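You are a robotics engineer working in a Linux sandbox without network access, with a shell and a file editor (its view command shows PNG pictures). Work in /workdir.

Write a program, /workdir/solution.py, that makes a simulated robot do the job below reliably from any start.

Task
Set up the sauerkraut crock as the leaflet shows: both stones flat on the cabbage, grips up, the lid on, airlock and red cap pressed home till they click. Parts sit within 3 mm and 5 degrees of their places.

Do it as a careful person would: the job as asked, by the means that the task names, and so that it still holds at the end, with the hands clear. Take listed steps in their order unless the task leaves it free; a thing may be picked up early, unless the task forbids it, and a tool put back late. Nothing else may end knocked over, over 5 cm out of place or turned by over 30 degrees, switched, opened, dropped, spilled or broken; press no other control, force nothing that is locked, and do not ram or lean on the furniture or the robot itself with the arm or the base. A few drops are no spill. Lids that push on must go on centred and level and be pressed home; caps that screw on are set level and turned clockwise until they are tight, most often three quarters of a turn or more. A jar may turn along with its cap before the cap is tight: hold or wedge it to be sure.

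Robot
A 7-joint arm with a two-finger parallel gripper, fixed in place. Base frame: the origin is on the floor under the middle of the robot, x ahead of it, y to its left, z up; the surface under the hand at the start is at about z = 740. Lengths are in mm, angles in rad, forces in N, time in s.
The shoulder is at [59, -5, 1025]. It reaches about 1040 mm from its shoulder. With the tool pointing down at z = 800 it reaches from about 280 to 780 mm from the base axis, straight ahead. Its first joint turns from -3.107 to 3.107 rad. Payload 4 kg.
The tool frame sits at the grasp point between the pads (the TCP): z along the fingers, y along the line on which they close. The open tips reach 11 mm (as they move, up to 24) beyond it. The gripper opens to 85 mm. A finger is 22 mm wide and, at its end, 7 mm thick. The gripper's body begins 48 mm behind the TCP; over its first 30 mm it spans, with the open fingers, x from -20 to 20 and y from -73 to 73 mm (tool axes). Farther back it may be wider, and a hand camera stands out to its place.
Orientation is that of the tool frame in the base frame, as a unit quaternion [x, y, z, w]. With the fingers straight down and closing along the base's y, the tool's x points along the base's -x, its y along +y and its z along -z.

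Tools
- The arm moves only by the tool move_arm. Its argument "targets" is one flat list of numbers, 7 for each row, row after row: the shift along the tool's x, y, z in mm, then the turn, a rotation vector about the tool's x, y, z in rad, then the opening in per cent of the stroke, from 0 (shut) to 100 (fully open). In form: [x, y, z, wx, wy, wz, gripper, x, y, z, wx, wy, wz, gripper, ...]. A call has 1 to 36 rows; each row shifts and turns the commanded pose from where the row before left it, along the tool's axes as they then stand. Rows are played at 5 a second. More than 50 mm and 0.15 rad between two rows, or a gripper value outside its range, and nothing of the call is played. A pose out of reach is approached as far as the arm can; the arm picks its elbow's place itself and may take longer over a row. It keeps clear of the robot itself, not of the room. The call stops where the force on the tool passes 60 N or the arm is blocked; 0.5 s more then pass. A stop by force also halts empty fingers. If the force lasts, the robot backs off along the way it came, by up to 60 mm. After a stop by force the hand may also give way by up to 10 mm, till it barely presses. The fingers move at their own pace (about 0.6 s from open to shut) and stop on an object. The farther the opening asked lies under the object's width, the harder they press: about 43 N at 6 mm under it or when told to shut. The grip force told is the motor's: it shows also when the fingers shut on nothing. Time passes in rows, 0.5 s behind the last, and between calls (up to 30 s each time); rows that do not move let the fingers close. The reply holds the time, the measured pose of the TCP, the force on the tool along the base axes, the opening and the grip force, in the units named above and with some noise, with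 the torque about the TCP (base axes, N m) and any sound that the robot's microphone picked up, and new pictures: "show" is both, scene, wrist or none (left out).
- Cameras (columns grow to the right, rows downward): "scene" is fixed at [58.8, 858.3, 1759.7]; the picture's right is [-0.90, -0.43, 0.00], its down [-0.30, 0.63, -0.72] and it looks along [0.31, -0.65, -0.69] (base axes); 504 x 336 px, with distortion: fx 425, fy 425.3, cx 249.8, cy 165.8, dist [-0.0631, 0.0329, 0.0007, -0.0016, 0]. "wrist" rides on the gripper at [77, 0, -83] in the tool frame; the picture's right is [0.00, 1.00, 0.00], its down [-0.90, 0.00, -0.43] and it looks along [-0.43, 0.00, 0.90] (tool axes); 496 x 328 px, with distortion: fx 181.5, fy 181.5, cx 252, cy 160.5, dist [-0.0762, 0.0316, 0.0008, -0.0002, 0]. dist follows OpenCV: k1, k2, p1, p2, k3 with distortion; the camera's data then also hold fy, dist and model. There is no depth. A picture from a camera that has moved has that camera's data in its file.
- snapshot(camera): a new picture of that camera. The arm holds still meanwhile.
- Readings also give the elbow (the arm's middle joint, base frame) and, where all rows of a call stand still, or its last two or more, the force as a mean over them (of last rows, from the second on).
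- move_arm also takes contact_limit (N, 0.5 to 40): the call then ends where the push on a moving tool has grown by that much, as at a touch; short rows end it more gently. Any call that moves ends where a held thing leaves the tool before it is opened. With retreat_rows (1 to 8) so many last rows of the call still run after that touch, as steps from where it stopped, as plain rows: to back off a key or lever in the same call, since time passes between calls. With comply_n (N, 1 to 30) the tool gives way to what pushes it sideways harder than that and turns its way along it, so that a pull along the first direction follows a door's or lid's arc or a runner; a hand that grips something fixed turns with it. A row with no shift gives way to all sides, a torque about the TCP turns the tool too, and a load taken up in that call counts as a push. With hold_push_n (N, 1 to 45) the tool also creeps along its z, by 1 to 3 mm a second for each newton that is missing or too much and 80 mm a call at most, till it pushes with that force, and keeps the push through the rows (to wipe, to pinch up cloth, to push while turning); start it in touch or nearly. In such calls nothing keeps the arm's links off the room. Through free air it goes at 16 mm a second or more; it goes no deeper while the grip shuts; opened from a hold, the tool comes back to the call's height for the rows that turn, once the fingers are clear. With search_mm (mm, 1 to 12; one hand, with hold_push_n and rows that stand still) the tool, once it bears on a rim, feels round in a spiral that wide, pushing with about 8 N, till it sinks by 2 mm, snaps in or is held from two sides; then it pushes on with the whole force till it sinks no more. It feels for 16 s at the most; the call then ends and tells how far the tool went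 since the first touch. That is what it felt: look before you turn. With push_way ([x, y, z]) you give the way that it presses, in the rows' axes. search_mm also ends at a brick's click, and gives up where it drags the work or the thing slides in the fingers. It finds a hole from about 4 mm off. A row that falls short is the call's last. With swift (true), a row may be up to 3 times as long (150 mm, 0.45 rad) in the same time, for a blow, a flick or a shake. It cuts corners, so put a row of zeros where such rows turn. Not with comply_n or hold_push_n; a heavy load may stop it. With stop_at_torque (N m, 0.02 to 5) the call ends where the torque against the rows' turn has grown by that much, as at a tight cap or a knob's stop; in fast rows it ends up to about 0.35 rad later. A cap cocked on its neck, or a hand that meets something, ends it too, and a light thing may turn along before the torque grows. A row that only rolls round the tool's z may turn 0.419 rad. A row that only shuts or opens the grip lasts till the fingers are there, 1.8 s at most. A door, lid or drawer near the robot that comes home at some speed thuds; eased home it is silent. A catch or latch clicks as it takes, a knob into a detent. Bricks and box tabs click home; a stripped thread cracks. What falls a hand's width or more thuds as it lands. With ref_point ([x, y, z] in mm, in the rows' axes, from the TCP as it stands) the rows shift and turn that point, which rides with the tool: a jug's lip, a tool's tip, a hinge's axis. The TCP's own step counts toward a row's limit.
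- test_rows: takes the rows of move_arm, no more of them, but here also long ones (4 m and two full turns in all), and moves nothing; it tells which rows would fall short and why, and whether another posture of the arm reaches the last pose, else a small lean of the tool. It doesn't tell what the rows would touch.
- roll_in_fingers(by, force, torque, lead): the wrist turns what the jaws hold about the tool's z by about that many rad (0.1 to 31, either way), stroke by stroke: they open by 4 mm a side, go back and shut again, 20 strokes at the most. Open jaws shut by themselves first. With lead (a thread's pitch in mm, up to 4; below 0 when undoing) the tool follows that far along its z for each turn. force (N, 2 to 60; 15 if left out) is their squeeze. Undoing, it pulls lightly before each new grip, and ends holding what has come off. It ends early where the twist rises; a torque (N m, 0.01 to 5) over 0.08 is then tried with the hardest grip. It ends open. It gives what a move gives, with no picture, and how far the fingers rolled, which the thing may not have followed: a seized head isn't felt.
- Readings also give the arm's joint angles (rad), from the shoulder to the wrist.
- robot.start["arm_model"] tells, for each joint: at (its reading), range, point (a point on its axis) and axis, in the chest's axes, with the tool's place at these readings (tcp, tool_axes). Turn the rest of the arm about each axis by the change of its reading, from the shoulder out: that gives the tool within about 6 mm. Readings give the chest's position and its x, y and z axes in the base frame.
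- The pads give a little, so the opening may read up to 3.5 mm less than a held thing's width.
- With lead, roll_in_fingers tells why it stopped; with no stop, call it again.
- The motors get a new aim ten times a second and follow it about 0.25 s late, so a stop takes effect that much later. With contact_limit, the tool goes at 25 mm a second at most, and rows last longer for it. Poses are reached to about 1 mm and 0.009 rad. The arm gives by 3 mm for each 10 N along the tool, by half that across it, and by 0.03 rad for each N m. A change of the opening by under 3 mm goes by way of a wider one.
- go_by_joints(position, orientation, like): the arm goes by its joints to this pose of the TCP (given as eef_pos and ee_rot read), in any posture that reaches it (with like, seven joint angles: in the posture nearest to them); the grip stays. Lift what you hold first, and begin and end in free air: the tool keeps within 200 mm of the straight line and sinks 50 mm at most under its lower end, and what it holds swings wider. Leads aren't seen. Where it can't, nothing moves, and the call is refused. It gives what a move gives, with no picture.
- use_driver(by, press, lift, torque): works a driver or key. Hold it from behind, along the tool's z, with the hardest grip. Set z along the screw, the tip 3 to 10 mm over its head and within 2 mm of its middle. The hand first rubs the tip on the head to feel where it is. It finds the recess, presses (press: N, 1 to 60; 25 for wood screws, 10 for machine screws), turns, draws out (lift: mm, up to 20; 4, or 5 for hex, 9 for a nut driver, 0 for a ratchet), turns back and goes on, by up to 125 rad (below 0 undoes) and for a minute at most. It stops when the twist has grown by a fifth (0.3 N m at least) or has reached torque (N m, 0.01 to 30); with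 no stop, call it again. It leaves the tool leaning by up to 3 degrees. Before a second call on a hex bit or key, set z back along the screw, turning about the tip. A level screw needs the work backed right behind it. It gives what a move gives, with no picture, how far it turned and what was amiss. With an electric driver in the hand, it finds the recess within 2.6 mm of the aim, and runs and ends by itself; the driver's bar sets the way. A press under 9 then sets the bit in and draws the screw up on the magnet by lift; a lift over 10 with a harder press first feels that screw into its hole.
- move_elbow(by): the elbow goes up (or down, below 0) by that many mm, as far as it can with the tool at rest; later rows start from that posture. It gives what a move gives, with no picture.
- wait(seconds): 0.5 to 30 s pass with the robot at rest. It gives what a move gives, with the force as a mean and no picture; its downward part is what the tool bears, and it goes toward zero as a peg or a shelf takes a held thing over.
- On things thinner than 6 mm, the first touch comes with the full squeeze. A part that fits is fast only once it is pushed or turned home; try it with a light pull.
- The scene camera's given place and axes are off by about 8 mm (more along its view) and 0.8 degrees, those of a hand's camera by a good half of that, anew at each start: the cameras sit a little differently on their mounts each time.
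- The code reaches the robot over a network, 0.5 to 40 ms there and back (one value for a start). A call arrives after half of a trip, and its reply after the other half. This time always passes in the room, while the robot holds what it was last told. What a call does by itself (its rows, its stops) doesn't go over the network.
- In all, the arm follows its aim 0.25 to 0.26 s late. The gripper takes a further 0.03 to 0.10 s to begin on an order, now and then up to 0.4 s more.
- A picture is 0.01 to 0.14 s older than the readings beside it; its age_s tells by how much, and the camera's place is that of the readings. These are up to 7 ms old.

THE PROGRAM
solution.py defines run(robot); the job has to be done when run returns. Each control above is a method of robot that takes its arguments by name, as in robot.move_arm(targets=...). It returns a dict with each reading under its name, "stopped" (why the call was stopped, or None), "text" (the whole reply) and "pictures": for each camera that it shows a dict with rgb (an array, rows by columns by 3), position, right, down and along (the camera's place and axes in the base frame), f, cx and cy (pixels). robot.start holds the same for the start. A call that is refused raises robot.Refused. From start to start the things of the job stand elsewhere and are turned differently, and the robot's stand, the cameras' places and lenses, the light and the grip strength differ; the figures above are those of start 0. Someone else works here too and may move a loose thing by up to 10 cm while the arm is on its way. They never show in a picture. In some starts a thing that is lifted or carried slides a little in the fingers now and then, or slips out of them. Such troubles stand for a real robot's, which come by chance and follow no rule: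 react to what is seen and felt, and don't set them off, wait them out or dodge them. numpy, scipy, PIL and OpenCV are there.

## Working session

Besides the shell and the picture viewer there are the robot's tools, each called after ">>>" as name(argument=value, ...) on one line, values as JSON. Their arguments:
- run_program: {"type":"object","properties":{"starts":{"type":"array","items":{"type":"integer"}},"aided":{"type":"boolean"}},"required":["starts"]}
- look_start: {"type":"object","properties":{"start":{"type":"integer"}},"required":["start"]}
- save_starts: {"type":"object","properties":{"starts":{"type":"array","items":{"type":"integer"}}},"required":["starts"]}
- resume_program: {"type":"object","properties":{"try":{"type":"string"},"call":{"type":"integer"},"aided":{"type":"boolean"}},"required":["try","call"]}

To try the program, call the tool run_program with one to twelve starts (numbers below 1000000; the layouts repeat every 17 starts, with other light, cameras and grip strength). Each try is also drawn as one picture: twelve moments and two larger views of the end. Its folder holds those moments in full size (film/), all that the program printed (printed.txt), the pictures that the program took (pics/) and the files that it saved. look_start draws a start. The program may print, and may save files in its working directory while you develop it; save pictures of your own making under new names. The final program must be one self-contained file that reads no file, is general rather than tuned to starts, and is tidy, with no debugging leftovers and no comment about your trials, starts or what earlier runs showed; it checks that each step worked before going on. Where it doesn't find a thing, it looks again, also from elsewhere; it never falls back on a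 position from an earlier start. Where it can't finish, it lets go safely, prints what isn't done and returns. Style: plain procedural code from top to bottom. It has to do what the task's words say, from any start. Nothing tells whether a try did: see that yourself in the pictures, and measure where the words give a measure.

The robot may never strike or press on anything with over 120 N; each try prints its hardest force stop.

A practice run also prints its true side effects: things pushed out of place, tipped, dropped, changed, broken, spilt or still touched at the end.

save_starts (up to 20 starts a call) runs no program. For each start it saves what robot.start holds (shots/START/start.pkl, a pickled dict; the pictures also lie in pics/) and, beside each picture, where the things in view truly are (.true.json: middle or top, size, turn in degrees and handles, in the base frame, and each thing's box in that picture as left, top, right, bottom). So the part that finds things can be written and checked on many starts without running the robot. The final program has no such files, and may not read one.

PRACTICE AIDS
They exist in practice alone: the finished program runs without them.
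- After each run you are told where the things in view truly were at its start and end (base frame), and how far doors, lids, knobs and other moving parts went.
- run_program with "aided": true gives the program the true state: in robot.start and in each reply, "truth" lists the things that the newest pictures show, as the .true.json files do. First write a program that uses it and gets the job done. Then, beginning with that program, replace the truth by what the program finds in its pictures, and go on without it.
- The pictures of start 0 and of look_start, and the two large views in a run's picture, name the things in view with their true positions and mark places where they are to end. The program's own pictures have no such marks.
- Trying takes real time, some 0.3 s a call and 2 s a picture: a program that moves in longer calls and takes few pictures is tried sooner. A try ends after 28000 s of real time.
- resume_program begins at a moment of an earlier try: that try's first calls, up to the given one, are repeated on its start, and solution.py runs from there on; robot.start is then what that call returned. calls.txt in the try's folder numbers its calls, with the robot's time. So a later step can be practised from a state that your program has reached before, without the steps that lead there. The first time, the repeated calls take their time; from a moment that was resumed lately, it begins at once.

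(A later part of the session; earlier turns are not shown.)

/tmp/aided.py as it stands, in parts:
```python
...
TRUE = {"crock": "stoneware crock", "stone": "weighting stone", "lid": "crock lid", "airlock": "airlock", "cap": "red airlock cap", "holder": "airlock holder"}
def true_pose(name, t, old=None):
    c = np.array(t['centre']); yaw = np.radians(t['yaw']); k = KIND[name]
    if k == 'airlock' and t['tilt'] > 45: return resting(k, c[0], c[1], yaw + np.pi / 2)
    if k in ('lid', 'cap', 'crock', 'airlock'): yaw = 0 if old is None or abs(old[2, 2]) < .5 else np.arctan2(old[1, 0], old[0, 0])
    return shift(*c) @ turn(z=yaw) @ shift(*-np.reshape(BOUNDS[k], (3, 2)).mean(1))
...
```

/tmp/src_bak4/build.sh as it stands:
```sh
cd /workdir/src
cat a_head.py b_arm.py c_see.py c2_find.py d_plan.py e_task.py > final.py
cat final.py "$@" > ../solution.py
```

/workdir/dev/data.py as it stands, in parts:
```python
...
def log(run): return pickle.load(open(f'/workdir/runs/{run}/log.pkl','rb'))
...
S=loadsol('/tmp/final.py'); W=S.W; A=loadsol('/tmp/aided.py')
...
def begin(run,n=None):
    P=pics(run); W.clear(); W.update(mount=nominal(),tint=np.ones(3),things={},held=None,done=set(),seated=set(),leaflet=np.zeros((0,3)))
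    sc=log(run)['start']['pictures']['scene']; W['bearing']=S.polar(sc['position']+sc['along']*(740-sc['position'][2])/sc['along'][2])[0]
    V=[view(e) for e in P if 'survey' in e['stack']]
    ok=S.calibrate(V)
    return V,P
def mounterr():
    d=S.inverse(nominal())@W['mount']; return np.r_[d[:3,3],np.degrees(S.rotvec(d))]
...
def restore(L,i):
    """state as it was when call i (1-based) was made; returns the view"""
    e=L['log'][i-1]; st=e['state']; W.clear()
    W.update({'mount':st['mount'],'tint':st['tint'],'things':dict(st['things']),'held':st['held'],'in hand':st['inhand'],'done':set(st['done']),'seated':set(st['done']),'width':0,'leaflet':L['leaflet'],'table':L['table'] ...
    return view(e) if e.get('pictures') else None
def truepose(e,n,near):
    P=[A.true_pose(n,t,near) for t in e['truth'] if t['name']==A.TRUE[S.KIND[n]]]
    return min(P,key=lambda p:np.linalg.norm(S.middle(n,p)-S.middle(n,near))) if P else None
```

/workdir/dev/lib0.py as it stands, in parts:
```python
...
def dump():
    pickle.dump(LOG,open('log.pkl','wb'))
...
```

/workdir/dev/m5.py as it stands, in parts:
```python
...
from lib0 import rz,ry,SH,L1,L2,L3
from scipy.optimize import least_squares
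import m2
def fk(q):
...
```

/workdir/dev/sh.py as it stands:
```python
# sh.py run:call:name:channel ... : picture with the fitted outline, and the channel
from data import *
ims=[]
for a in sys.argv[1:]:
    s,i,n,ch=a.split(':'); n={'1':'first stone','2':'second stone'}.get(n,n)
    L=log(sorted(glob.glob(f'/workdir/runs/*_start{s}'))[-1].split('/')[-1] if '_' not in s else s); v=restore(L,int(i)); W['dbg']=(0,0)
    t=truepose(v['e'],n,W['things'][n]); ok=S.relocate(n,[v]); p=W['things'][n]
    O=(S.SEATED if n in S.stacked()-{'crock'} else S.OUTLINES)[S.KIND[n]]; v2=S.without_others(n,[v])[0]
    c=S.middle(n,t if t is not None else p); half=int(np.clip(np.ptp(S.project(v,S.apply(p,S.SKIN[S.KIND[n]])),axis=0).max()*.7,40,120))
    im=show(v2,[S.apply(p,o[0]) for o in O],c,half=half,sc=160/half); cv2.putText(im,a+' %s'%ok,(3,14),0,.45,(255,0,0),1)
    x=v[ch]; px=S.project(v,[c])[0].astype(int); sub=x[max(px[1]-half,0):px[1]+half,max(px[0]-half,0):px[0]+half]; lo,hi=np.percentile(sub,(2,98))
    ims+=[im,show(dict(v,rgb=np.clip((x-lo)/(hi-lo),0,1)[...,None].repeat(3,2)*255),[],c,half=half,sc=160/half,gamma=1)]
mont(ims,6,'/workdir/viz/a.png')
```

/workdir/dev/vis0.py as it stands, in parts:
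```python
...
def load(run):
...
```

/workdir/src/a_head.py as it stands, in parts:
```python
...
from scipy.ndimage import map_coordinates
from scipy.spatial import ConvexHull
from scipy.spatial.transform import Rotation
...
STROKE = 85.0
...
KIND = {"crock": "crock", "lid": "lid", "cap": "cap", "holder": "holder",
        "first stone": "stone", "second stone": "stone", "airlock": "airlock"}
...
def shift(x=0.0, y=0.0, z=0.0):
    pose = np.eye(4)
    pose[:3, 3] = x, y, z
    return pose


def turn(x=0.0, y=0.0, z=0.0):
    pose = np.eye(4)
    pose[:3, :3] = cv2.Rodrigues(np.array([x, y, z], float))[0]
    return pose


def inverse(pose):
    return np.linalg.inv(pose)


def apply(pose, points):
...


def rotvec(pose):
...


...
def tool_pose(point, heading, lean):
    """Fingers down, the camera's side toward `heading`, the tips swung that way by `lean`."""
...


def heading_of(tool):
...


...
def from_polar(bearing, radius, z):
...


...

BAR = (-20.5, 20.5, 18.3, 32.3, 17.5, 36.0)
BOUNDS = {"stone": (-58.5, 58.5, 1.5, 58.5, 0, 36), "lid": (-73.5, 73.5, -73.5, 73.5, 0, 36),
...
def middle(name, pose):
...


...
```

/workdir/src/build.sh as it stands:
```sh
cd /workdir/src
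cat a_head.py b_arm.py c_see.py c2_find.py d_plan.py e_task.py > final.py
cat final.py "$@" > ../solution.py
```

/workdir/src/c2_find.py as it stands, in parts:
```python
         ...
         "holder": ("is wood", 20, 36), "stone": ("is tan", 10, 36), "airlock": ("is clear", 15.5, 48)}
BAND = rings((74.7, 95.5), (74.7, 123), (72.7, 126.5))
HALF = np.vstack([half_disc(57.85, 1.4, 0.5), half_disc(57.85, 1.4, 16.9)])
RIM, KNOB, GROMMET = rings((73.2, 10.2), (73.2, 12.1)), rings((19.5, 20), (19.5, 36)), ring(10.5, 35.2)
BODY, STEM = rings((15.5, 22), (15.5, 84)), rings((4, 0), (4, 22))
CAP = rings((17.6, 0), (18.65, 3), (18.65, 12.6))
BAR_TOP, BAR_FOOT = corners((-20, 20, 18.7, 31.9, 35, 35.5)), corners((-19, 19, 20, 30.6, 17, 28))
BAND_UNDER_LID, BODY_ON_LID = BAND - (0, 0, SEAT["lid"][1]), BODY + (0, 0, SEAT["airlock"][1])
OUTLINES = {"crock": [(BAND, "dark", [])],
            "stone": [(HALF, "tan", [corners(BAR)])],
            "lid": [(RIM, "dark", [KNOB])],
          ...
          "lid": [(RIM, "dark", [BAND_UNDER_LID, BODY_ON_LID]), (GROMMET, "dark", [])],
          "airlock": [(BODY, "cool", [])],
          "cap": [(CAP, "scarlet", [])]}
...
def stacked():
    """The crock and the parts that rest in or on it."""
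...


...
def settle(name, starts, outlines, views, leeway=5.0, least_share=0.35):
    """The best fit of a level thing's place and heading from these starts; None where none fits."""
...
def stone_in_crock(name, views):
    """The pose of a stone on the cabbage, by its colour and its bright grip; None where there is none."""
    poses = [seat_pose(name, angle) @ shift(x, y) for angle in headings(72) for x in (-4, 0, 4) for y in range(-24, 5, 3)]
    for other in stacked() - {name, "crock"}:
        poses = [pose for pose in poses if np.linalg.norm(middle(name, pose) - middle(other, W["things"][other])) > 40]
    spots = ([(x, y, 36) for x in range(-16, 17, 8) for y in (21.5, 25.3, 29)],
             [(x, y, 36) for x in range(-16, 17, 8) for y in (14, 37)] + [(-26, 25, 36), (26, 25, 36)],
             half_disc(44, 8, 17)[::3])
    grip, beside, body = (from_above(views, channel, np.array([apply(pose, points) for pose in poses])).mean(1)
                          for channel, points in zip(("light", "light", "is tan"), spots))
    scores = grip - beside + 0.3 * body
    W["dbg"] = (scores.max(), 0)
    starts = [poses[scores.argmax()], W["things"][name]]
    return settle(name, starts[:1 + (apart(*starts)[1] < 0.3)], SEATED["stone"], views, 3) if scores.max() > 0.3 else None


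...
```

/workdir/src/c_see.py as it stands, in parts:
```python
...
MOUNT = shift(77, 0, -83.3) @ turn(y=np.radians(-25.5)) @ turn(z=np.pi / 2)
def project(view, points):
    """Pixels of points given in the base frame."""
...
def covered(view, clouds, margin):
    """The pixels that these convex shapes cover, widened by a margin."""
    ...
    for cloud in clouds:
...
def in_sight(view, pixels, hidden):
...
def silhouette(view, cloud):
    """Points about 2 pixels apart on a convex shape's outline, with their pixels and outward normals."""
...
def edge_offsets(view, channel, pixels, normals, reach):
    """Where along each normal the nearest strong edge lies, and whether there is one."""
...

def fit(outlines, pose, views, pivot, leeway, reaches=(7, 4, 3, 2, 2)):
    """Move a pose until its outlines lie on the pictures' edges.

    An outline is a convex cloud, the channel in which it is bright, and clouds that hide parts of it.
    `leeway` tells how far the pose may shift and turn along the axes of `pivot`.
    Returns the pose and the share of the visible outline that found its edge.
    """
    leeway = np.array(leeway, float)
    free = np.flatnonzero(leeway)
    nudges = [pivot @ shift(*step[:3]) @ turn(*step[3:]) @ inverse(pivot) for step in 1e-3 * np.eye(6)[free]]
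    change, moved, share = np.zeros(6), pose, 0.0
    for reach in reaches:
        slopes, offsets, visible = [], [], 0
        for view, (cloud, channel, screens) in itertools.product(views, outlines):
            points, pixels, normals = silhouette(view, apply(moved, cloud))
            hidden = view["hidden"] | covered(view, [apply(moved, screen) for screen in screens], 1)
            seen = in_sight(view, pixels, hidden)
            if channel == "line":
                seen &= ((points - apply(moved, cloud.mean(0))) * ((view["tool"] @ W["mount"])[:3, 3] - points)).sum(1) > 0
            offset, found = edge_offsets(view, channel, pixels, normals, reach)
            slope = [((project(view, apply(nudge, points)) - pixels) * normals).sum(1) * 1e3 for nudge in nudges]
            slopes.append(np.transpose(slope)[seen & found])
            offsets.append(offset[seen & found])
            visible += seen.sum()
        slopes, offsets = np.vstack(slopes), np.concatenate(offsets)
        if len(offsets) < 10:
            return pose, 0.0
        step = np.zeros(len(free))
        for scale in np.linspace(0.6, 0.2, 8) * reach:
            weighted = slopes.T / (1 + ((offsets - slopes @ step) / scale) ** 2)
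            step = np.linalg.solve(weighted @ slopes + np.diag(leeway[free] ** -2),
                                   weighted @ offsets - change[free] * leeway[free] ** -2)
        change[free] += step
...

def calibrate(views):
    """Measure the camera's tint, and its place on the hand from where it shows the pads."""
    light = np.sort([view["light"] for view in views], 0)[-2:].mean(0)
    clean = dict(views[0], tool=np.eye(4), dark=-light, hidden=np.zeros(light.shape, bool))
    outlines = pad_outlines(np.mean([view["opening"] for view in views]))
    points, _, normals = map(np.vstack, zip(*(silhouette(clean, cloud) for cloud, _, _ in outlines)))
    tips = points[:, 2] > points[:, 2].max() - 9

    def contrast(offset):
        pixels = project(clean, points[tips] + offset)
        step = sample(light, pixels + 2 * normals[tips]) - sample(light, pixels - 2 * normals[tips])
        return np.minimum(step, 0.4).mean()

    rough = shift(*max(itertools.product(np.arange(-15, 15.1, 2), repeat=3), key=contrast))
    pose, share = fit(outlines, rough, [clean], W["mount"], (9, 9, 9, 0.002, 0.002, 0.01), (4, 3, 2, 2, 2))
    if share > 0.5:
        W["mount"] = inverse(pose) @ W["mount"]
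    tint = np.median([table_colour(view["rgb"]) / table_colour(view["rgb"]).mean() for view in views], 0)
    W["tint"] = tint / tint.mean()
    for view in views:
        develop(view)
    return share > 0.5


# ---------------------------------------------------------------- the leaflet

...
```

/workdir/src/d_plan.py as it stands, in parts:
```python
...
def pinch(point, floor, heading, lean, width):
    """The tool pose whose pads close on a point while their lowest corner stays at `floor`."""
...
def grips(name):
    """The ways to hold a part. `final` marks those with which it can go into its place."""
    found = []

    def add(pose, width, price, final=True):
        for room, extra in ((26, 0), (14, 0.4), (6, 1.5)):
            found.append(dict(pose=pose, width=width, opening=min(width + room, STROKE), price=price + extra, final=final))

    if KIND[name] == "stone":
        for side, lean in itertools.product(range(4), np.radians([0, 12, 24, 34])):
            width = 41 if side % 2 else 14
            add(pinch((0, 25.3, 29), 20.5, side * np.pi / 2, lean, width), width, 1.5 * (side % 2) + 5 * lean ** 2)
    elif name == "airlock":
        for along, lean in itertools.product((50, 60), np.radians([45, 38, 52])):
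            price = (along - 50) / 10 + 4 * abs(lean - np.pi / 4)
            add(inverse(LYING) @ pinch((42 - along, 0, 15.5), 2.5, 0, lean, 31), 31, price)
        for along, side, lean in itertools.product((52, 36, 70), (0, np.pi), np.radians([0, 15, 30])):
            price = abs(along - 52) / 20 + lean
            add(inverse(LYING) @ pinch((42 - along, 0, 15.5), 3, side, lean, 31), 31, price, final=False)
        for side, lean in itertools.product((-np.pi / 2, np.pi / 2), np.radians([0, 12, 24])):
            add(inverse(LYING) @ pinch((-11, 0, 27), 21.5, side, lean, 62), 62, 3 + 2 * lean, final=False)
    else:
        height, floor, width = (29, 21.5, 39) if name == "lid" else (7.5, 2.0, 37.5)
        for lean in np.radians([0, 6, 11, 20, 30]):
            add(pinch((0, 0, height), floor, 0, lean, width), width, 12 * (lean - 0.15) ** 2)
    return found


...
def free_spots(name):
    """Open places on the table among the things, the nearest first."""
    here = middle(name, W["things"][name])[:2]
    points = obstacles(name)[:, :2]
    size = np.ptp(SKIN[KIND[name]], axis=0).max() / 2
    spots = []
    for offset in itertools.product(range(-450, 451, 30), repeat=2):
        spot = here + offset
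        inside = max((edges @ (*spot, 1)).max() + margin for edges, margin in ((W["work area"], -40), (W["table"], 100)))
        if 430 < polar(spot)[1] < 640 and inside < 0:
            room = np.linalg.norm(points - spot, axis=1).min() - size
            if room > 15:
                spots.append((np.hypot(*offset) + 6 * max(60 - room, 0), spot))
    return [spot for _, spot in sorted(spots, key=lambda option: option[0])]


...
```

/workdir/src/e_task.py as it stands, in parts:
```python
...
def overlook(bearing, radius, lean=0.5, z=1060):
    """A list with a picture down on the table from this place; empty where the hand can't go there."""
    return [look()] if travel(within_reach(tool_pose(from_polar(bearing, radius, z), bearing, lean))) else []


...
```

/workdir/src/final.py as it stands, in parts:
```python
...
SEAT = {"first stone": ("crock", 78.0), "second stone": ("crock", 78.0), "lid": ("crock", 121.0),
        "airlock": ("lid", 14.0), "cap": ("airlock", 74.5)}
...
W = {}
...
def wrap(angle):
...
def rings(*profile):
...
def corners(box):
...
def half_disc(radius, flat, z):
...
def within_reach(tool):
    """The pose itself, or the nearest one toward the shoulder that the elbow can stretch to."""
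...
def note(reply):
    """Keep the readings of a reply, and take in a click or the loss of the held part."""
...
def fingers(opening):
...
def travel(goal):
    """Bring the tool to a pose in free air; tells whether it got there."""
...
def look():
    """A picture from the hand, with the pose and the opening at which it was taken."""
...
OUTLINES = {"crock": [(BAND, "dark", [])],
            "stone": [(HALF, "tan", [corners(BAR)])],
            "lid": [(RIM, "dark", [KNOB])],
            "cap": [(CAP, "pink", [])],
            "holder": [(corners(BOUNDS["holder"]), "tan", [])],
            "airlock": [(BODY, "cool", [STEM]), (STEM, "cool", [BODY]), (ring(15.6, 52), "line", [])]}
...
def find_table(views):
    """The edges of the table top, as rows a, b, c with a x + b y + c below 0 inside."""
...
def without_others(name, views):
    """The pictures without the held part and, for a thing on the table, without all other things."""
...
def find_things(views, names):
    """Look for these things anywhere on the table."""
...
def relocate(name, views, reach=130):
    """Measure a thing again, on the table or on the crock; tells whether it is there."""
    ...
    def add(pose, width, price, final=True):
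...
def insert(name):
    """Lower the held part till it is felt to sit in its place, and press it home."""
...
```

```bash
cd /workdir
cat > dev/stones.py <<'EOF'
# true offsets of the stones from the crock's axis in the last picture before the lid goes on
import os; os.environ['NOBUILD']='1'
from data import *
for r in sorted(glob.glob('/workdir/runs/%s_*/log.pkl'%sys.argv[1])):
    run=r.split('/')[-2]; out=None
    for e in log(run)['log']:
        T=e.get('truth') or []; c=[t for t in T if t['name']==A.TRUE['crock']]; s=[t for t in T if t['name']==A.TRUE['stone'] and t['centre'][2]>800]
        if c and len(s)==2 and e['state']['held'] not in S.MATE: out=[(np.round((A.true_pose('first stone',t)[:3,3]-c[0]['centre'])-(0,0,14),1).tolist(),t['yaw'],t['tilt']) for t in s]
    print(run,out)
EOF
python dev/stones.py 020; python dev/sh.py 42:62:2:light 46:51:2:light 46:56:2:light 50:35:1:light 46:43:crock:dark 42:132:airlock:cool
```

```text
020_start39 [([-1.8, -1.0, 0.0], -15.0, 0), ([-1.2, 1.0, 0.0], 165.0, 0)]
020_start42 [([-1.0, 1.0, 0.0], -120.0, 0), ([1.0, -2.0, 0.0], 60.0, 0)]
020_start46 [([-0.5, -1.0, 0.0], -1.0, 0), ([-2.5, 2.0, 0.0], 179.0, 0)]
020_start50 [([-1.0, 0.0, 0.0], 0.0, 0), ([1.0, 1.0, 0.0], 180.0, 0)]
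```

View /workdir/viz/a.png

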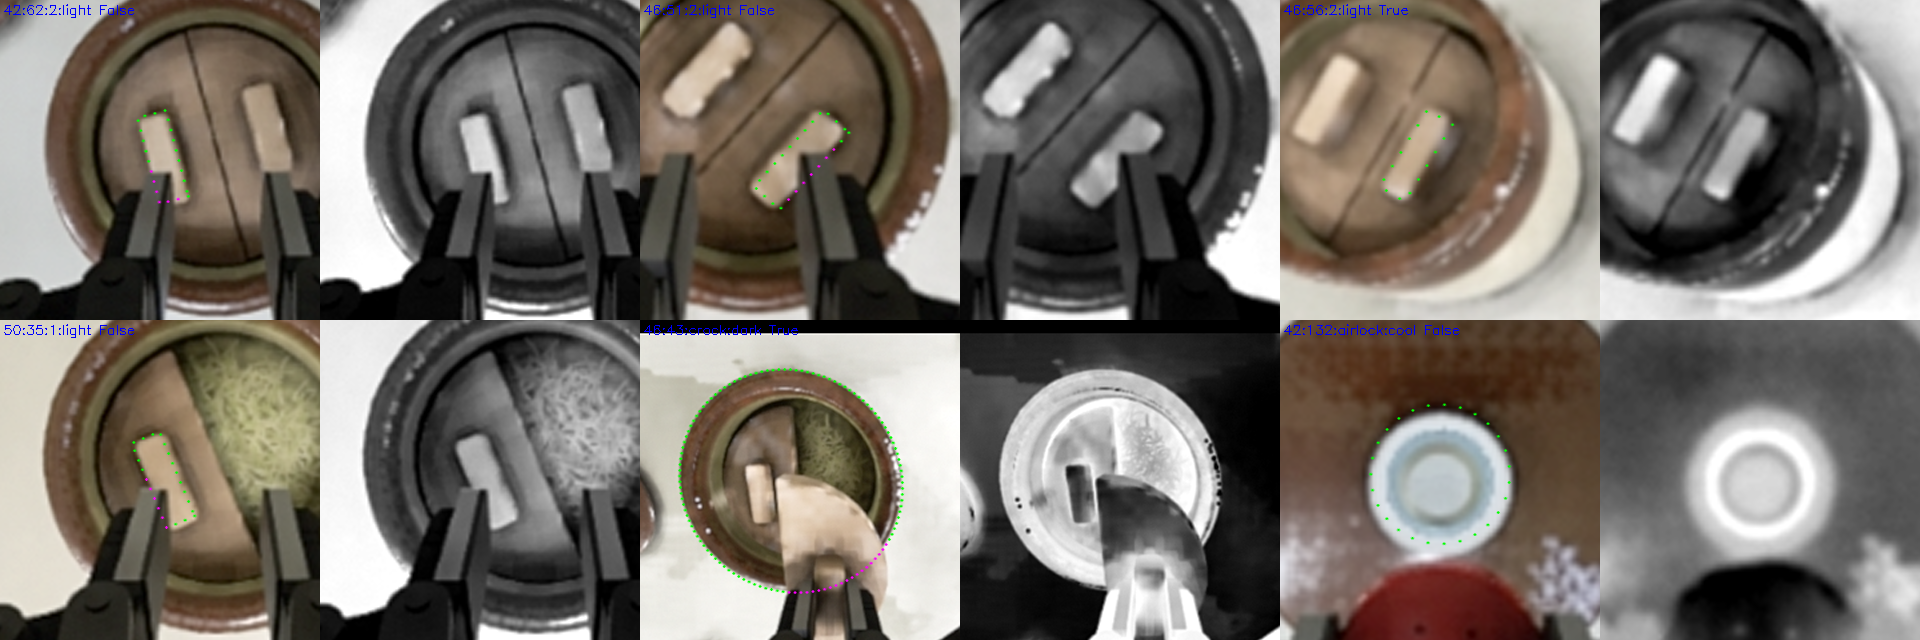

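```bash
cd /workdir; python - <<'EOF'
s=open('src/c_see.py').read()
old=s[s.index('def calibrate'):s.index('# ---------------------------------------------------------------- the leaflet')]
new=old.replace('''    if share > 0.5:
        W["mount"] = inverse(pose) @ W["mount"]
''','''    if share > 0.5:
        W["mount"] = inverse(pose) @ W["mount"]
    W["pads"] = (clean, outlines)
''').replace('''    return share > 0.5
''','')
new+='''def refine_mount(sightings):
    """Adjust the camera's place on the hand, along with the things' places, till all pictures agree.

    A sighting is a list of pictures, a thing's outlines and its pose.
    """
    pads, outlines = W["pads"]
    edges = []
    for index, (views, outlines, pose) in enumerate([([pads], outlines, np.eye(4))] + sightings):
        for view, outline in itertools.product(views, outlines):
            points, pixels, normals, offsets, _ = edge_points(view, outline, pose, 3)
            edges.append((index, view, points, pixels + offsets[:, None] * normals, normals))

    def misfit(change):
        W["mount"] = MOUNT @ shift(*change[:3]) @ turn(*change[3:6] / 600)
        shifts = np.vstack([np.zeros(3), np.column_stack([change[6:].reshape(-1, 2), np.zeros(len(sightings))])])
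        return np.concatenate([((project(view, points + shifts[index]) - pixels) * normals).sum(1)
                               for index, view, points, pixels, normals in edges] + [change[:6] / 10])

    start = inverse(MOUNT) @ W["mount"]
    start = np.concatenate([start[:3, 3], 600 * rotvec(start), np.zeros(2 * len(sightings))])
    misfit(least_squares(misfit, start, loss="cauchy", f_scale=0.5, max_nfev=15).x)


'''
s=s.replace(old,new)
s=s.replace('''def fit(outlines, pose''','''def edge_points(view, outline, pose, reach):
    """The points of an outline that have an edge near, their pixels, normals and offsets, and the count in sight.

    An outline is a convex cloud, the channel in which it is bright, and clouds that hide parts of it.
    """
    cloud, channel, screens = outline
    points, pixels, normals = silhouette(view, apply(pose, cloud))
    seen = in_sight(view, pixels, view["hidden"] | covered(view, [apply(pose, screen) for screen in screens], 1))
    if channel == "line":
        eye = (view["tool"] @ W["mount"])[:3, 3]
        seen &= ((points - apply(pose, cloud.mean(0))) * (eye - points)).sum(1) > 0
    offsets, found = edge_offsets(view, channel, pixels, normals, reach)
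    return points[seen & found], pixels[seen & found], normals[seen & found], offsets[seen & found], seen.sum()


def fit(outlines, pose''')
s=s.replace('''    An outline is a convex cloud, the channel in which it is bright, and clouds that hide parts of it.
    `leeway`''','''    `leeway`''')
a=s.index('        for view, (cloud, channel, screens) in itertools.product(views, outlines):'); b=s.index('        slopes, offsets = np.vstack(slopes)')
s=s[:a]+'''        for view, outline in itertools.product(views, outlines):
            points, pixels, normals, offset, count = edge_points(view, outline, moved, reach)
            slopes.append(np.transpose([((project(view, apply(nudge, points)) - pixels) * normals).sum(1) * 1e3
                                        for nudge in nudges]))
            offsets.append(offset)
            visible += count
'''+s[b:]
open('src/c_see.py','w').write(s)
s=open('src/a_head.py').read().replace('from scipy.spatial import ConvexHull','from scipy.optimize import least_squares\nfrom scipy.spatial import ConvexHull'); open('src/a_head.py','w').write(s)
EOF
cat > dev/ec.py <<'EOF'
# survey calibration: pads alone against the joint fit; errors of later crock measurements
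from data import *
RUNS=sorted(r.split('/')[-2] for r in glob.glob('/workdir/runs/0[1-9][0-9]_*/log.pkl') if r.split('/')[-2][:3]>='018')
def errs(L,mount):
    out={}
    for i,e in enumerate(L['log'],1):
        if e.get('pictures') and e['state']['held'] in('first stone','second stone','lid') and 'line_up' in e['stack'] and 'search' not in e['stack']:
            v=restore(L,i); W['mount']=mount; t=truepose(e,'crock',W['things']['crock']); W['dbg']=(0,0)
            if t is not None and S.relocate('crock',[v]): out.setdefault(W['held'][:3],(S.turn(z=-S.heading_of(v['tool']))[:3,:3]@(W['things']['crock']-t)[:3,3])[:2])
    return np.array([out.get(k,[np.nan]*2) for k in('fir','sec','lid')]).ravel()
def one(run):
    L=log(run); V,P=begin(run); W['table']=S.find_table(V); W['dbg']=(0,0); S.find_things(V,list(S.KIND)); m0=W['mount']; e0=mounterr()
    T=[t for v in V for t in v['e']['truth']]
    def terr(): return np.array([min((S.middle(n,W['things'][n])-t['centre'] for t in T if t['name']==A.TRUE[S.KIND[n]]),key=np.linalg.norm)[:2] for n in('crock','lid')]).ravel()
    t0=terr()
    for _ in range(2):
        S.refine_mount([(S.without_others(n,V),S.OUTLINES[S.KIND[n]],W['things'][n]) for n in NAMES])
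        for n in NAMES: S.relocate(n,S.without_others(n,V) if n=='crock' else V,20)
    m1=W['mount']; e1=mounterr(); t1=terr()
    return run,e0,e1,t0,t1,errs(L,m0),errs(L,m1)
NAMES=('crock','lid','cap','first stone','second stone')
if __name__=='__main__':
    from multiprocessing import Pool
    cv2.setNumThreads(1)
    R=Pool(2).map(one,[r for r in RUNS if len(sys.argv)<2 or r[:3] in sys.argv],1)
    for r in R: print(r[0][9:],r[1],r[2],'|',r[5],r[6])
    for k,nm in ((3,'survey pads'),(4,'survey joint'),(5,'lineup pads'),(6,'lineup joint')):
        D=np.array([r[k] for r in R]); print(nm,np.nanmean(D,0).round(2).tolist(),np.nanstd(D,0).round(2).tolist())
EOF
time python dev/ec.py
```

```text
26 [-2.1 -1.6 -1.1  0.   0.   0.2] [-1.5 -2.1 -1.4 -0.3 -0.3  0.2] | [ 0.  -0.  -0.2 -0.5  0.4 -0.1] [-0.4  0.3 -0.5 -0.2 -0.2  0.4]
27 [-0.4 -4.1  2.5  0.   0.   0.1] [-0.6 -3.5  2.2  0.3  0.1  0.1] | [-1.2  0.6  nan  nan  nan  nan] [-0.6  0.6  nan  nan  nan  nan]
28 [-4.2  1.4  2.7  0.   0.  -0.3] [-4.5  1.8  2.5  0.1  0.1 -0.5] | [-0.7  0.3  nan  nan  nan  nan] [-0.5  0.5  nan  nan  nan  nan]
29 [ 1.2 -2.7  8.4  0.   0.   0.4] [ 0.9 -2.6  8.1  0.   0.1  0.3] | [ 0.1  0.7 -0.8  0.7  0.1  0.7] [ 0.3  0.7 -0.6  0.7  0.4  0.5]
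30 [ 0.9 -1.6  4.   0.   0.   0.3] [ 1.1 -1.9  4.1 -0.1 -0.1  0.4] | [-0.7  0.4 -0.4  0.8  0.1  0.6] [-1.   0.3 -0.6  0.7 -0.3  0.5]
31 [-4.   2.2 -0.9  0.  -0.   0. ] [-3.3  2.1 -0.7 -0.1 -0.4 -0.1] | [-0.6 -0.9 -0.9 -0.2 -0.6 -0.6] [-1.  -0.2 -1.1  0.4 -1.   0.2]
32 [-2.4 -0.2  4.7  0.   0.   0. ] [-2.9 -0.4  4.1 -0.2  0.2 -0.1] | [-1.2 -0.2 -0.8  0.9 -0.4  0.8] [-1.  -0.2 -0.9  1.1 -0.5  0.9]
33 [3.6 2.2 6.2 0.  0.  0.6] [2.8 2.4 6.1 0.1 0.4 0.5] | [-1.  -0.3 -0.3  0.7 -0.5  0.2] [-0.6 -0.5 -0.3  0.4 -0.2 -0.1]
34 [ 2.3  1.3 -4.5  0.   0.   0. ] [ 2.2  0.7 -4.5 -0.4  0.  -0.1] | [-1.4  0.1 -0.9 -0.6 -0.6  0.3] [-2.   0.1 -1.6 -0.5 -1.5  0.4]
35 [0.  1.1 6.9 0.  0.  0.2] [-0.   1.5  6.3  0.1  0.1  0.3] | [-1.2 -0.3  nan  nan  nan  nan] [-0.7 -0.9  nan  nan  nan  nan]
39 [ 0.5 -0.  -2.7  0.   0.   0. ] [ 0.4  0.4 -3.3  0.2  0.  -0. ] | [-1.6 -0.5 -1.2  0.  -1.1 -0.3] [-1.  -0.5 -0.6  0.2 -0.3 -0.2]
42 [-0.1  2.1 -5.5  0.   0.   0.2] [-0.2  2.5 -6.2  0.2  0.   0.1] | [-0.7  0.4 -0.7 -0.1  0.   0.1] [-0.1  0.6  0.1 -0.2  0.9  0.1]
46 [ 0.7 -0.3  5.5  0.   0.   0.1] [0.5 0.8 4.6 0.6 0.1 0.1] | [-1.7  0.4 -2.6  0.3 -2.3  0.6] [-0.4  0.5 -1.3  0.6 -0.2  0.4]
50 [ 2.8  0.8 -0.4  0.   0.   0.3] [ 3.2  1.1 -0.7  0.1 -0.2  0.3] | [-0.5 -0.1 -0.6  0.4 -0.7 -0. ] [-0.2  0.1 -0.1  0.7 -0.1  0.2]
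survey pads [-0.4, 0.31, -0.75, 0.23] [1.45, 1.22, 1.45, 2.09]
survey joint [-0.02, 0.52, -0.2, 0.88] [0.68, 0.64, 0.58, 0.64]
lineup pads [-0.88, 0.04, -0.85, 0.23, -0.49, 0.19] [0.52, 0.42, 0.63, 0.51, 0.7, 0.42]
lineup joint [-0.66, 0.1, -0.68, 0.35, -0.28, 0.3] [0.54, 0.46, 0.46, 0.46, 0.61, 0.29]
real	1m23.673s
user	2m41.069s
sys	0m1.379s
```

```bash
cd /workdir; cat > dev/ec2.py <<'EOF'
# crock seen in line_up: free radius, with the pads' mount and the joint mount
from ec import *
import ec
def mounts(run):
    p='/tmp/mount_%s.pkl'%run
    if not os.path.exists(p):
        V,P=begin(run); W['table']=S.find_table(V); W['dbg']=(0,0); S.find_things(V,list(S.KIND)); m0=W['mount']
        for _ in range(2):
            S.refine_mount([(S.without_others(n,V),S.OUTLINES[S.KIND[n]],W['things'][n]) for n in NAMES])
            for n in NAMES: S.relocate(n,S.without_others(n,V) if n=='crock' else V,20)
        pickle.dump((m0,W['mount'],dict(W['things'])),open(p,'wb'))
    return pickle.load(open(p,'rb'))
def two(run):
    L=log(run); R=[]
    for k,m in enumerate(mounts(run)[:2]):
        done=set()
        for i,e in enumerate(L['log'],1):
            key=(e['state']['held'],e['stack'][2])
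            if e.get('pictures') and key not in done and (e['state']['held'] in('first stone','second stone','lid') and 'line_up' in e['stack'] and 'search' not in e['stack']):
                done.add(key)
                v=restore(L,i); W['mount']=m; t=truepose(e,'crock',W['things']['crock'])
                if t is None: continue
                v=S.without_others('crock',[v])[0]; M=S.turn(z=-S.heading_of(v['tool']))[:3,:3]
                pts,px,nr,off,_=S.edge_points(v,(S.BAND,'dark',[]),t,4)
                J=np.array([((S.project(v,pts+1e-3*d)-px)*nr).sum(1)*1e3 for d in (M[0],M[1])]+[np.ones(len(px))]).T
                out=[]
                for c in (2,3):
                    x=np.zeros(c)
                    for sc in (2,1,.6,.5,.5): w=J[:,:c].T/(1+((off-J[:,:c]@x)/sc)**2); x=np.linalg.solve(w@J[:,:c],w@off)
                    out+=list(x)
                R.append((k,run[9:],W['held'][:3],out))
    return R
if __name__=='__main__':
    from multiprocessing import Pool
    cv2.setNumThreads(1)
    R=sum(Pool(2).map(two,RUNS,1),[])
    for k in (0,1):
        for h in ('fir','sec','lid'):
            D=np.array([r[3] for r in R if r[0]==k and r[2]==h]); print(k,h,D.mean(0).round(2).tolist(),D.std(0).round(2).tolist(),'worst',np.abs(D).max(0))
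EOF
cd dev; time python ec2.py
```

```text
0 fir [-0.88, 0.05, -0.42, 0.03, -0.57] [0.52, 0.4, 0.45, 0.46, 0.16] worst [1.7 0.8 1.2 0.9 0.8]
0 sec [-0.72, 0.21, -0.37, 0.27, -0.57] [0.32, 0.5, 0.55, 0.49, 0.14] worst [1.2 0.9 1.9 0.9 0.8]
0 lid [-0.5, 0.19, 0.37, 0.21, -0.71] [0.7, 0.42, 0.66, 0.4, 0.15] worst [2.3 0.8 1.6 0.8 0.9]
1 fir [-0.66, 0.09, -0.31, 0.08, -0.45] [0.54, 0.45, 0.47, 0.48, 0.12] worst [2.  0.9 1.4 1.  0.8]
1 sec [-0.68, 0.35, -0.31, 0.37, -0.45] [0.47, 0.45, 0.43, 0.44, 0.14] worst [1.5 1.1 0.9 1.1 0.8]
1 lid [-0.28, 0.3, 0.45, 0.31, -0.61] [0.61, 0.3, 0.61, 0.29, 0.15] worst [1.5 0.9 1.7 0.9 0.8]
real	1m20.286s
user	2m34.749s
sys	0m1.249s
```

```bash
cd /workdir; cat > dev/ev.py <<'EOF'
# replay relocate() on all logged pictures; errors by kind of look.  ev.py [run numbers] [kinds]
from data import *
RUNS=sorted(r.split('/')[-2] for r in glob.glob('/workdir/runs/0[1-9][0-9]_*/log.pkl') if r.split('/')[-2][:3]>='018')
NUM=[a for a in sys.argv[1:] if a.isdigit()]; KINDS=[a for a in sys.argv[1:] if not a.isdigit()]
def target(e):
    st=e['state']; stack=e['stack']
    todo=[n for n in S.SEAT if n not in st['done']]; done=[n for n in S.SEAT if n in st['done']]
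    if 'line_up' in stack and 'search' not in stack and st['held']: return S.SEAT[st['held']][0],'seat'
    if stack[1] in('approach','in_place') and todo: return todo[0],stack[1][:3]
    if stack[1:4]==['overlook','search','set_in_place'] and done and (not todo or st['things'][todo[0]][2,3]<785): return done[-1],'check'
    return None,None
def one(run):
    L=log(run); R=[]; rng=np.random.default_rng(0); seen={}
    if 'truth' not in L['start']: return []
    mount=pickle.load(open('/tmp/mount_%s.pkl'%run,'rb'))[1] if os.path.exists('/tmp/mount_%s.pkl'%run) else None
    for i,e in enumerate(L['log'],1):
        if not e.get('pictures'): continue
        n,c=target(e)
        if not n or (KINDS and S.KIND[n] not in KINDS): continue
        v=restore(L,i); t=truepose(e,n,W['things'][n])
        if mount is not None: W['mount']=mount
        if t is None or np.linalg.norm(S.middle(n,t)-S.middle(n,W['things'][n]))>100: continue
        tilt=min([x for x in e['truth'] if x['name']==A.TRUE[S.KIND[n]]],key=lambda x:np.linalg.norm(x['centre']-S.middle(n,t)))['tilt']
        if c=='app': c='near' if v['tool'][2,3]-S.middle(n,t)[2]<50 else 'hover'
        if n in S.stacked() and c not in('seat','check'): c='on-'+c
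        seen[n,c]=seen.get((n,c),0)+1
        if seen[n,c]>2: continue
        W['things'][n]=S.shift(*rng.normal(0,1,2))@W['things'][n]; W['dbg']=(0,0); W['dbg2']=0
        ok=S.relocate(n,[v],10 if c=='near' else 130); p=W['things'][n]
        d=S.middle(n,p)-S.middle(n,t)
        if c in('check','on-in_'):
            tc=truepose(e,'crock',W['things']['crock']); d=d-(W['things']['crock']-tc)[:3,3]
        d=S.turn(z=-S.heading_of(v['tool']))[:3,:3]@d
        ax=2 if n=='airlock' else 0
        a=np.degrees(S.wrap(np.arctan2(p[1,ax],p[0,ax])-np.arctan2(t[1,ax],t[0,ax]))) if S.KIND[n]=='stone' or (n=='airlock' and tilt>45) else 0
        R.append((S.KIND[n]+' '+c,run[4:]+':%d'%i,ok,d,a,W['dbg'],tilt,W['dbg2']))
    return R
if __name__=='__main__':
    from multiprocessing import Pool
    cv2.setNumThreads(1)
    R=sum(Pool(2).map(one,[r for r in RUNS if not NUM or r[:3] in NUM],1),[])
    for c in sorted({r[0] for r in R}):
        G=[r for r in R if r[0]==c and r[2] and np.hypot(*r[3][:2])<3 and abs(r[4])<4]; B=[r for r in R if r[0]==c and not any(r is g for g in G)]
        D=np.array([[*r[3][:2],r[4]] for r in G] or [[9,9,9]]); q=np.array([r[5] for r in G] or [(0,0)])
        print('%-17s n%3d mean'%(c,len(G)),D.mean(0),'sd',D.std(0),'min score %.2f share %.2f'%tuple(q.min(0)),'BAD',len(B),[(r[1][5:],r[2],r[3][:2].round().tolist(),int(r[4]),np.round(r[5],2).tolist()) for r in B[:3]] if B else '')
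EOF
python dev/ev.py | cut -c1-230
python - <<'EOF'
s=open('/workdir/src/c2_find.py').read()
s=s.replace('rings((74.7, 95.5), (74.7, 123), (72.7, 126.5))','rings((74.7, 95.5), (74.1, 123), (72.4, 126.5))')
s=s.replace('half_disc(57.85, 1.4, 0.5), half_disc(57.85, 1.4, 16.9)','half_disc(58.5, 1.5, 0.5), half_disc(58.5, 1.5, 16.9)')
s=s.replace('corners((-20, 20, 18.7, 31.9, 35, 35.5)), corners((-19, 19, 20, 30.6, 17, 28))','corners((-20, 20, 19.3, 32.5, 35, 35.5)), corners((-19, 19, 20.6, 31.2, 17, 28))')
s=s.replace('"airlock": [(BODY, "cool", [])],','"airlock": [(BODY, "light", [])],')
open('/workdir/src/c2_find.py','w').write(s)
EOF
echo; python dev/ev.py stone crock airlock| cut -c1-230
```

```text
airlock check     n  3 mean [1.9 0.6 0. ] sd [0.6 1.2 0. ] min score 0.54 share 0.64 BAD 1 [('46:94', True, [4.0, -1.0], 0, [0.64, 0.69])]
airlock hover     n 18 mean [-0.1  0.1  0.4] sd [0.4 0.4 0.7] min score 0.45 share 0.72 BAD 1 [('39:88', True, [0.0, 0.0], -179, [0.54, 0.88])]
airlock near      n 18 mean [-0.1  0.   0.1] sd [0.5 0.4 0.4] min score 0.40 share 0.61 BAD 1 [('39:92', True, [-0.0, 0.0], -179, [0.52, 0.81])]
airlock on-in_    n  7 mean [-1.  -0.1  0. ] sd [1.2 0.8 0. ] min score 0.29 share 0.64 BAD 0 
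airlock seat      n  9 mean [0.1 0.9 0. ] sd [0.7 0.3 0. ] min score 0.50 share 0.55 BAD 3 [('39:132', False, [4.0, 2.0], 0, [0.59, 0.33]), ('42:132', False, [4.0, -0.0], 0, [0.52, 0.48]), ('42:142', False, [2.0, -1.0], 0, [0.52, 
cap check         n  2 mean [ 1.9 -0.5  0. ] sd [0.8 0.7 0. ] min score 0.55 share 0.52 BAD 2 [('42:168', False, [2.0, 1.0], 0, [0.59, 0.48]), ('46:112', True, [3.0, -0.0], 0, [0.63, 0.7])]
cap hover         n 10 mean [0.2 0.1 0. ] sd [0.5 0.3 0. ] min score 0.63 share 0.81 BAD 0 
cap near          n 10 mean [-0.1  0.1  0. ] sd [0.4 0.4 0. ] min score 0.63 share 0.63 BAD 0 
cap on-in_        n  4 mean [-1.1 -0.   0. ] sd [0.7 0.4 0. ] min score 0.58 share 0.74 BAD 0 
crock seat        n 27 mean [-0.7  0.2  0. ] sd [0.5 0.4 0. ] min score 0.45 share 0.81 BAD 1 [('35:50', True, [5.0, 3.0], 0, [0.46, 0.37])]
lid check         n  6 mean [ 0.9 -0.2  0. ] sd [0.5 0.7 0. ] min score 0.41 share 0.91 BAD 1 [('50:107', False, [-1.0, -2.0], 0, [0.05, 0.0])]
lid hover         n 12 mean [0.3 0.2 0. ] sd [0.4 0.4 0. ] min score 0.60 share 0.69 BAD 0 
lid near          n 12 mean [0.3 0.1 0. ] sd [0.3 0.4 0. ] min score 0.48 share 0.74 BAD 0 
lid on-in_        n  7 mean [-0.1  0.1  0. ] sd [0.8 0.6 0. ] min score 0.66 share 0.95 BAD 0 
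lid seat          n 11 mean [0.2 0.2 0. ] sd [0.5 0.4 0. ] min score 0.33 share 0.85 BAD 0 
stone check       n  7 mean [ 0.3  0.3 -0.2] sd [0.4 0.9 0.6] min score 0.44 share 1.00 BAD 4 [('42:62', False, [0.0, 2.0], 0, [0.5, 0.0]), ('46:51', False, [-0.0, -2.0], 0, [0.44, 0.0]), ('46:54', False, [0.0, -2.0], 0, [0.61, 0.
stone hover       n 29 mean [0.8 0.3 0.1] sd [0.9 0.7 0.8] min score 0.73 share 0.49 BAD 0 
stone near        n 26 mean [ 1.3 -0.1  0.4] sd [0.6 0.8 1.5] min score 0.53 share 0.69 BAD 3 [('30:23', False, [72.0, -6.0], 4, [0.15, 0.0]), ('31:28', False, [72.0, 6.0], -2, [0.13, 0.0]), ('34:75', False, [4.0, -87.0], 2, [0.02
stone on-hover    n  8 mean [0.  0.5 0.3] sd [0.3 0.6 0.4] min score 0.68 share 0.97 BAD 0 
stone on-in_      n 20 mean [1.6 0.2 0.3] sd [0.6 1.2 0.5] min score 0.52 share 0.94 BAD 0 
stone on-near     n  8 mean [ 0.2  0.2 -0.3] sd [0.4 0.7 0.9] min score 0.46 share 0.72 BAD 0 

airlock check     n  4 mean [ 0.8 -0.4  0. ] sd [0.7 1.  0. ] min score 0.54 share 0.92 BAD 0 
airlock hover     n 18 mean [-0.1  0.1  0.4] sd [0.4 0.4 0.7] min score 0.45 share 0.72 BAD 1 [('39:88', True, [0.0, 0.0], -179, [0.54, 0.88])]
airlock near      n 18 mean [-0.1  0.   0.1] sd [0.5 0.4 0.4] min score 0.40 share 0.61 BAD 1 [('39:92', True, [-0.0, 0.0], -179, [0.52, 0.81])]
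airlock on-in_    n  2 mean [-1.  -0.2  0. ] sd [1.4 0.5 0. ] min score 0.29 share 0.51 BAD 5 [('30:117', False, [1.0, 0.0], 0, [0.48, 0.45]), ('31:172', False, [-1.0, -1.0], 0, [0.32, 0.36]), ('32:203', False, [0.0, 1.0], 0, [0.3
airlock seat      n 12 mean [0.2 0.4 0. ] sd [0.5 0.4 0. ] min score 0.50 share 0.68 BAD 0 
crock seat        n 27 mean [0.  0.2 0. ] sd [0.5 0.4 0. ] min score 0.45 share 0.92 BAD 1 [('35:50', True, [6.0, 2.0], 0, [0.46, 0.38])]
stone check       n  7 mean [-0.2  0.5 -0.3] sd [0.4 0.8 0.6] min score 0.43 share 0.95 BAD 4 [('42:62', False, [0.0, 2.0], 0, [0.5, 0.0]), ('46:51', False, [-0.0, -2.0], 0, [0.44, 0.0]), ('46:54', False, [0.0, -2.0], 0, [0.62, 0.
stone hover       n 29 mean [0.7 0.4 0.1] sd [0.8 0.6 0.5] min score 0.73 share 0.55 BAD 0 
stone near        n 26 mean [ 0.7 -0.   0.4] sd [0.5 0.5 0.7] min score 0.53 share 0.67 BAD 3 [('30:23', False, [72.0, -6.0], 4, [0.15, 0.0]), ('31:28', False, [72.0, 6.0], -2, [0.13, 0.0]), ('34:75', False, [4.0, -87.0], 2, [0.02
stone on-hover    n  8 mean [0.1 0.3 0.2] sd [0.3 0.2 0.3] min score 0.68 share 0.97 BAD 0 
stone on-in_      n 20 mean [0.7 0.2 0.3] sd [0.6 0.6 0.7] min score 0.52 share 0.96 BAD 0 
stone on-near     n  8 mean [ 0.2  0.1 -0.3] sd [0.5 0.3 0.9] min score 0.46 share 0.72 BAD 0 
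```

```bash
cd /workdir; python - <<'EOF'
import os; os.environ['NOBUILD']='1'
import sys; sys.path.insert(0,'/workdir/dev')
from data import *
for run in ('020_start46','020_start42'):
    print([(i,e['stack'][1]) for i,e in enumerate(log(run)['log'],1) if e.get('pictures')][6:13])
EOF
sed -i 's/half=half,sc=160\/half/half=half,sc=130\/half/g' dev/sh.py; python dev/sh.py 39:88:airlock:cool 39:92:airlock:cool 39:103:airlock:cool 46:20:1:tan 46:23:1:tan 42:20:1:tan 2>&1 | tail -1
```

```text
[(19, 'approach'), (22, 'approach'), (27, 'hover'), (33, 'overlook'), (36, 'approach'), (39, 'approach'), (43, 'hover')]
[(24, 'approach'), (28, 'approach'), (34, 'hover'), (41, 'overlook'), (44, 'approach'), (47, 'approach'), (52, 'hover')]
TypeError: 'NoneType' object is not subscriptable
```

```bash
cd /workdir; python dev/sh.py 39:88:airlock:cool 39:92:airlock:cool 39:103:airlock:cool 46:19:1:tan 46:22:1:tan 42:28:1:tan 2>&1 | tail -1
```

```text
(no output)
```

View /workdir/viz/a.png

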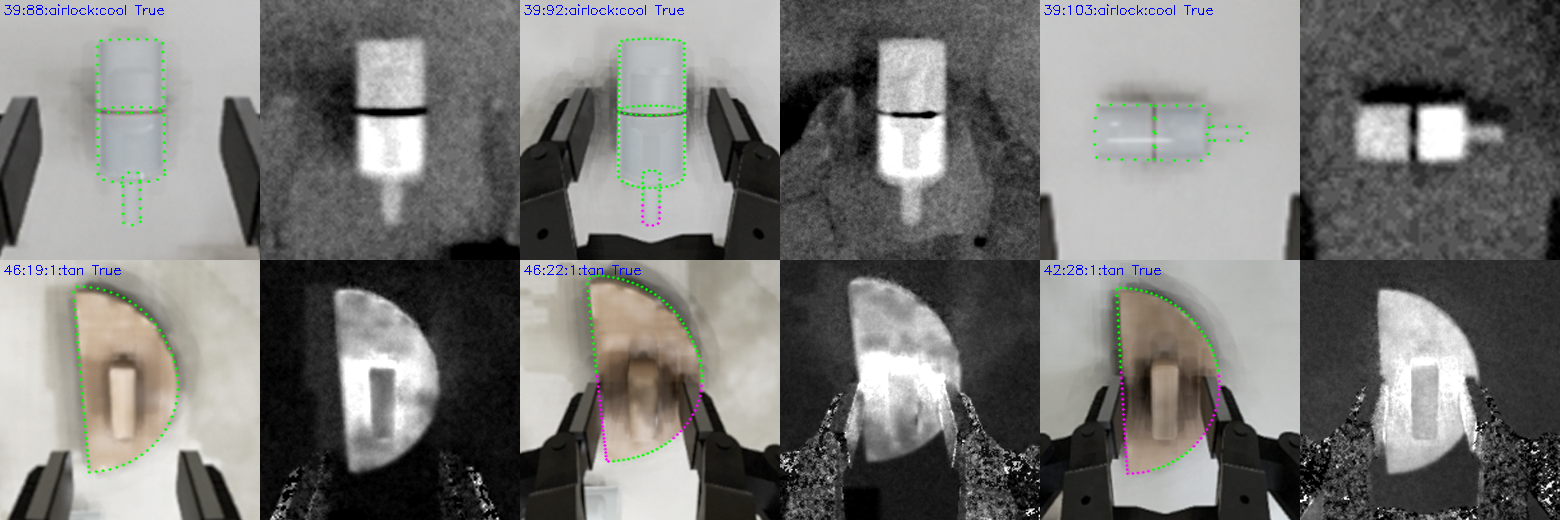

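```bash
cd /workdir; cat > dev/sub.py <<'EOF'
def sub(path, *pairs):
    path='/workdir/src/'+path; s=open(path).read()
    for a,b in pairs:
        assert s.count(a)==1,(path,a,s.count(a))
        s=s.replace(a,b)
    open(path,'w').write(s)
EOF
cd dev; python - <<'EOF'
from sub import sub
sub('c2_find.py',('HALF = np.vstack([half_disc(58.5, 1.5, 0.5), half_disc(58.5, 1.5, 16.9)])\n',
'HALF, TAN_HALF = (np.vstack([half_disc(58.5 + rim, 1.5 - rim, z) for z in (0.5, 16.9)]) for rim in (-0.3, 0.4))\n'),
('[(HALF, "tan", [corners(BAR)])]','[(TAN_HALF, "tan", [corners(BAR)])]'),
('(21.5, 25.3, 29)','(22, 26, 30)'),('for y in (14, 37)] + [(-26, 25, 36), (26, 25, 36)]','for y in (14, 38)] + [(-26, 26, 36), (26, 26, 36)]'))
sub('a_head.py',('BAR = (-20.5, 20.5, 18.3, 32.3, 17.5, 36.0)','BAR = (-20.5, 20.5, 19.0, 33.0, 17.5, 36.0)'))
sub('d_plan.py',('pinch((0, 25.3, 29)','pinch((0, 25.9, 29)'))
sub('e_task.py',('''    return [look()] if travel(within_reach(tool_pose(from_polar(bearing, radius, z), bearing, lean))) else []
''','''    if not travel(within_reach(tool_pose(from_polar(bearing, radius, z), bearing, lean))):
        return []
    if not W["held"] and W["asked"] < STROKE:
        fingers(STROKE)
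    return [look()]
'''),
('''            break
    W["work area"]''','''            break
    for _ in range(2):
        refine_mount([(without_others(name, views), OUTLINES[KIND[name]], pose)
                      for name, pose in W["things"].items() if name not in ("airlock", "holder")])
        for name, pose in W["things"].items():
            better = settle(name, [pose], OUTLINES[KIND[name]], without_others(name, views))
            W["things"][name] = pose if better is None else better
    W["work area"]'''))
EOF
python ev.py stone | cut -c1-200; python eh.py | grep -e stone -e lid| cut -c1-200; python sh.py 50:107:lid:dark 42:168:cap:scarlet 46:112:cap:scarlet
```

```text
stone check       n  8 mean [-0.1  0.5 -0.1] sd [0.4 0.8 0.5] min score 0.41 share 1.00 BAD 3 [('42:62', False, [1.0, 2.0], 0, [0.5, 0.0]), ('46:54', False, [-1.0, -0.0], 0, [0.59, 0.0]), ('50:35', Fa
stone hover       n 29 mean [0.7 0.4 0. ] sd [0.8 0.6 0.7] min score 0.73 share 0.72 BAD 0 
stone near        n 26 mean [ 0.  -0.   0.2] sd [0.5 0.7 0.9] min score 0.53 share 0.66 BAD 3 [('30:23', False, [72.0, -6.0], 4, [0.15, 0.0]), ('31:28', False, [72.0, 6.0], -2, [0.13, 0.0]), ('34:75',
stone on-hover    n  8 mean [0.1 0.3 0.1] sd [0.3 0.2 0.4] min score 0.67 share 0.96 BAD 0 
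stone on-in_      n 20 mean [0.7 0.1 0.1] sd [0.5 0.6 0.7] min score 0.52 share 0.96 BAD 0 
stone on-near     n  8 mean [ 0.2  0.1 -0.3] sd [0.5 0.3 0.9] min score 0.45 share 0.72 BAD 0 
lid hove      0 n  4 mean [ 0.7  0.1 -0.   0.2] sd [0.  0.4 0.  0.1] share min 0.78 med 0.82 BAD 0 
lid hove      1 n  8 mean [-0.   0.1  0.2  0.4] sd [0.4 0.4 0.3 0.2] share min 0.76 med 0.82 BAD 0 
lid line      0 n  7 mean [ 0.3 -0.1  0.3  0.6] sd [0.5 0.4 0.5 1.1] share min 0.68 med 0.74 BAD 0 
lid line      1 n 14 mean [ 0.2 -0.1  0.3  0.9] sd [0.2 0.4 0.7 0.8] share min 0.67 med 0.74 BAD 0 
stone hove    0 n  4 mean [-0.4  0.4 -1.4  1.5] sd [0.3 0.5 0.9 0.8] share min 0.71 med 0.78 BAD 4 [('39:30', 0, [-1.0, 3.0], [0.31, 0.77]), ('46:27', 0, [-1.0, 4.0], [0.53, 0.75]), ('50:28', 0, [-1.0
stone hove    1 n  8 mean [-0.5  0.4 -1.9  2.4] sd [0.2 0.8 0.3 0.5] share min 0.75 med 0.78 BAD 8 [('39:30', -9, [-1.0, -2.0], [0.36, 0.74]), ('39:30', 4, [-1.0, 3.0], [0.52, 0.76]), ('39:48', 4, [-1
stone lay_    0 n  1 mean [-1.5 -0.6  1.5 -2.9] sd [0. 0. 0. 0.] share min 0.99 med 0.99 BAD 0 
stone lay_    1 n  2 mean [-1.3 -0.6  1.4 -2.5] sd [0.3 0.  0.2 0.8] share min 0.99 med 0.99 BAD 0 
stone line    0 n 37 mean [-0.2 -0.1  0.3  0.8] sd [0.5 0.4 0.7 1.6] share min 0.74 med 0.92 BAD 11 [('26:46', 0, [-4.0, 5.0], [0.29, 0.6]), ('26:122', 0, [-1.0, 4.0], [0.5, 0.81]), ('27:28', 0, [-2.0
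stone line    1 n 76 mean [ 0.  -0.1 -0.   0.7] sd [0.5 0.4 1.  1.3] share min 0.75 med 0.92 BAD 20 [('26:27', 4, [-1.0, 3.0], [0.68, 0.89]), ('26:46', -9, [-5.0, 6.0], [0.3, 0.61]), ('26:46', 4, [-3.
```

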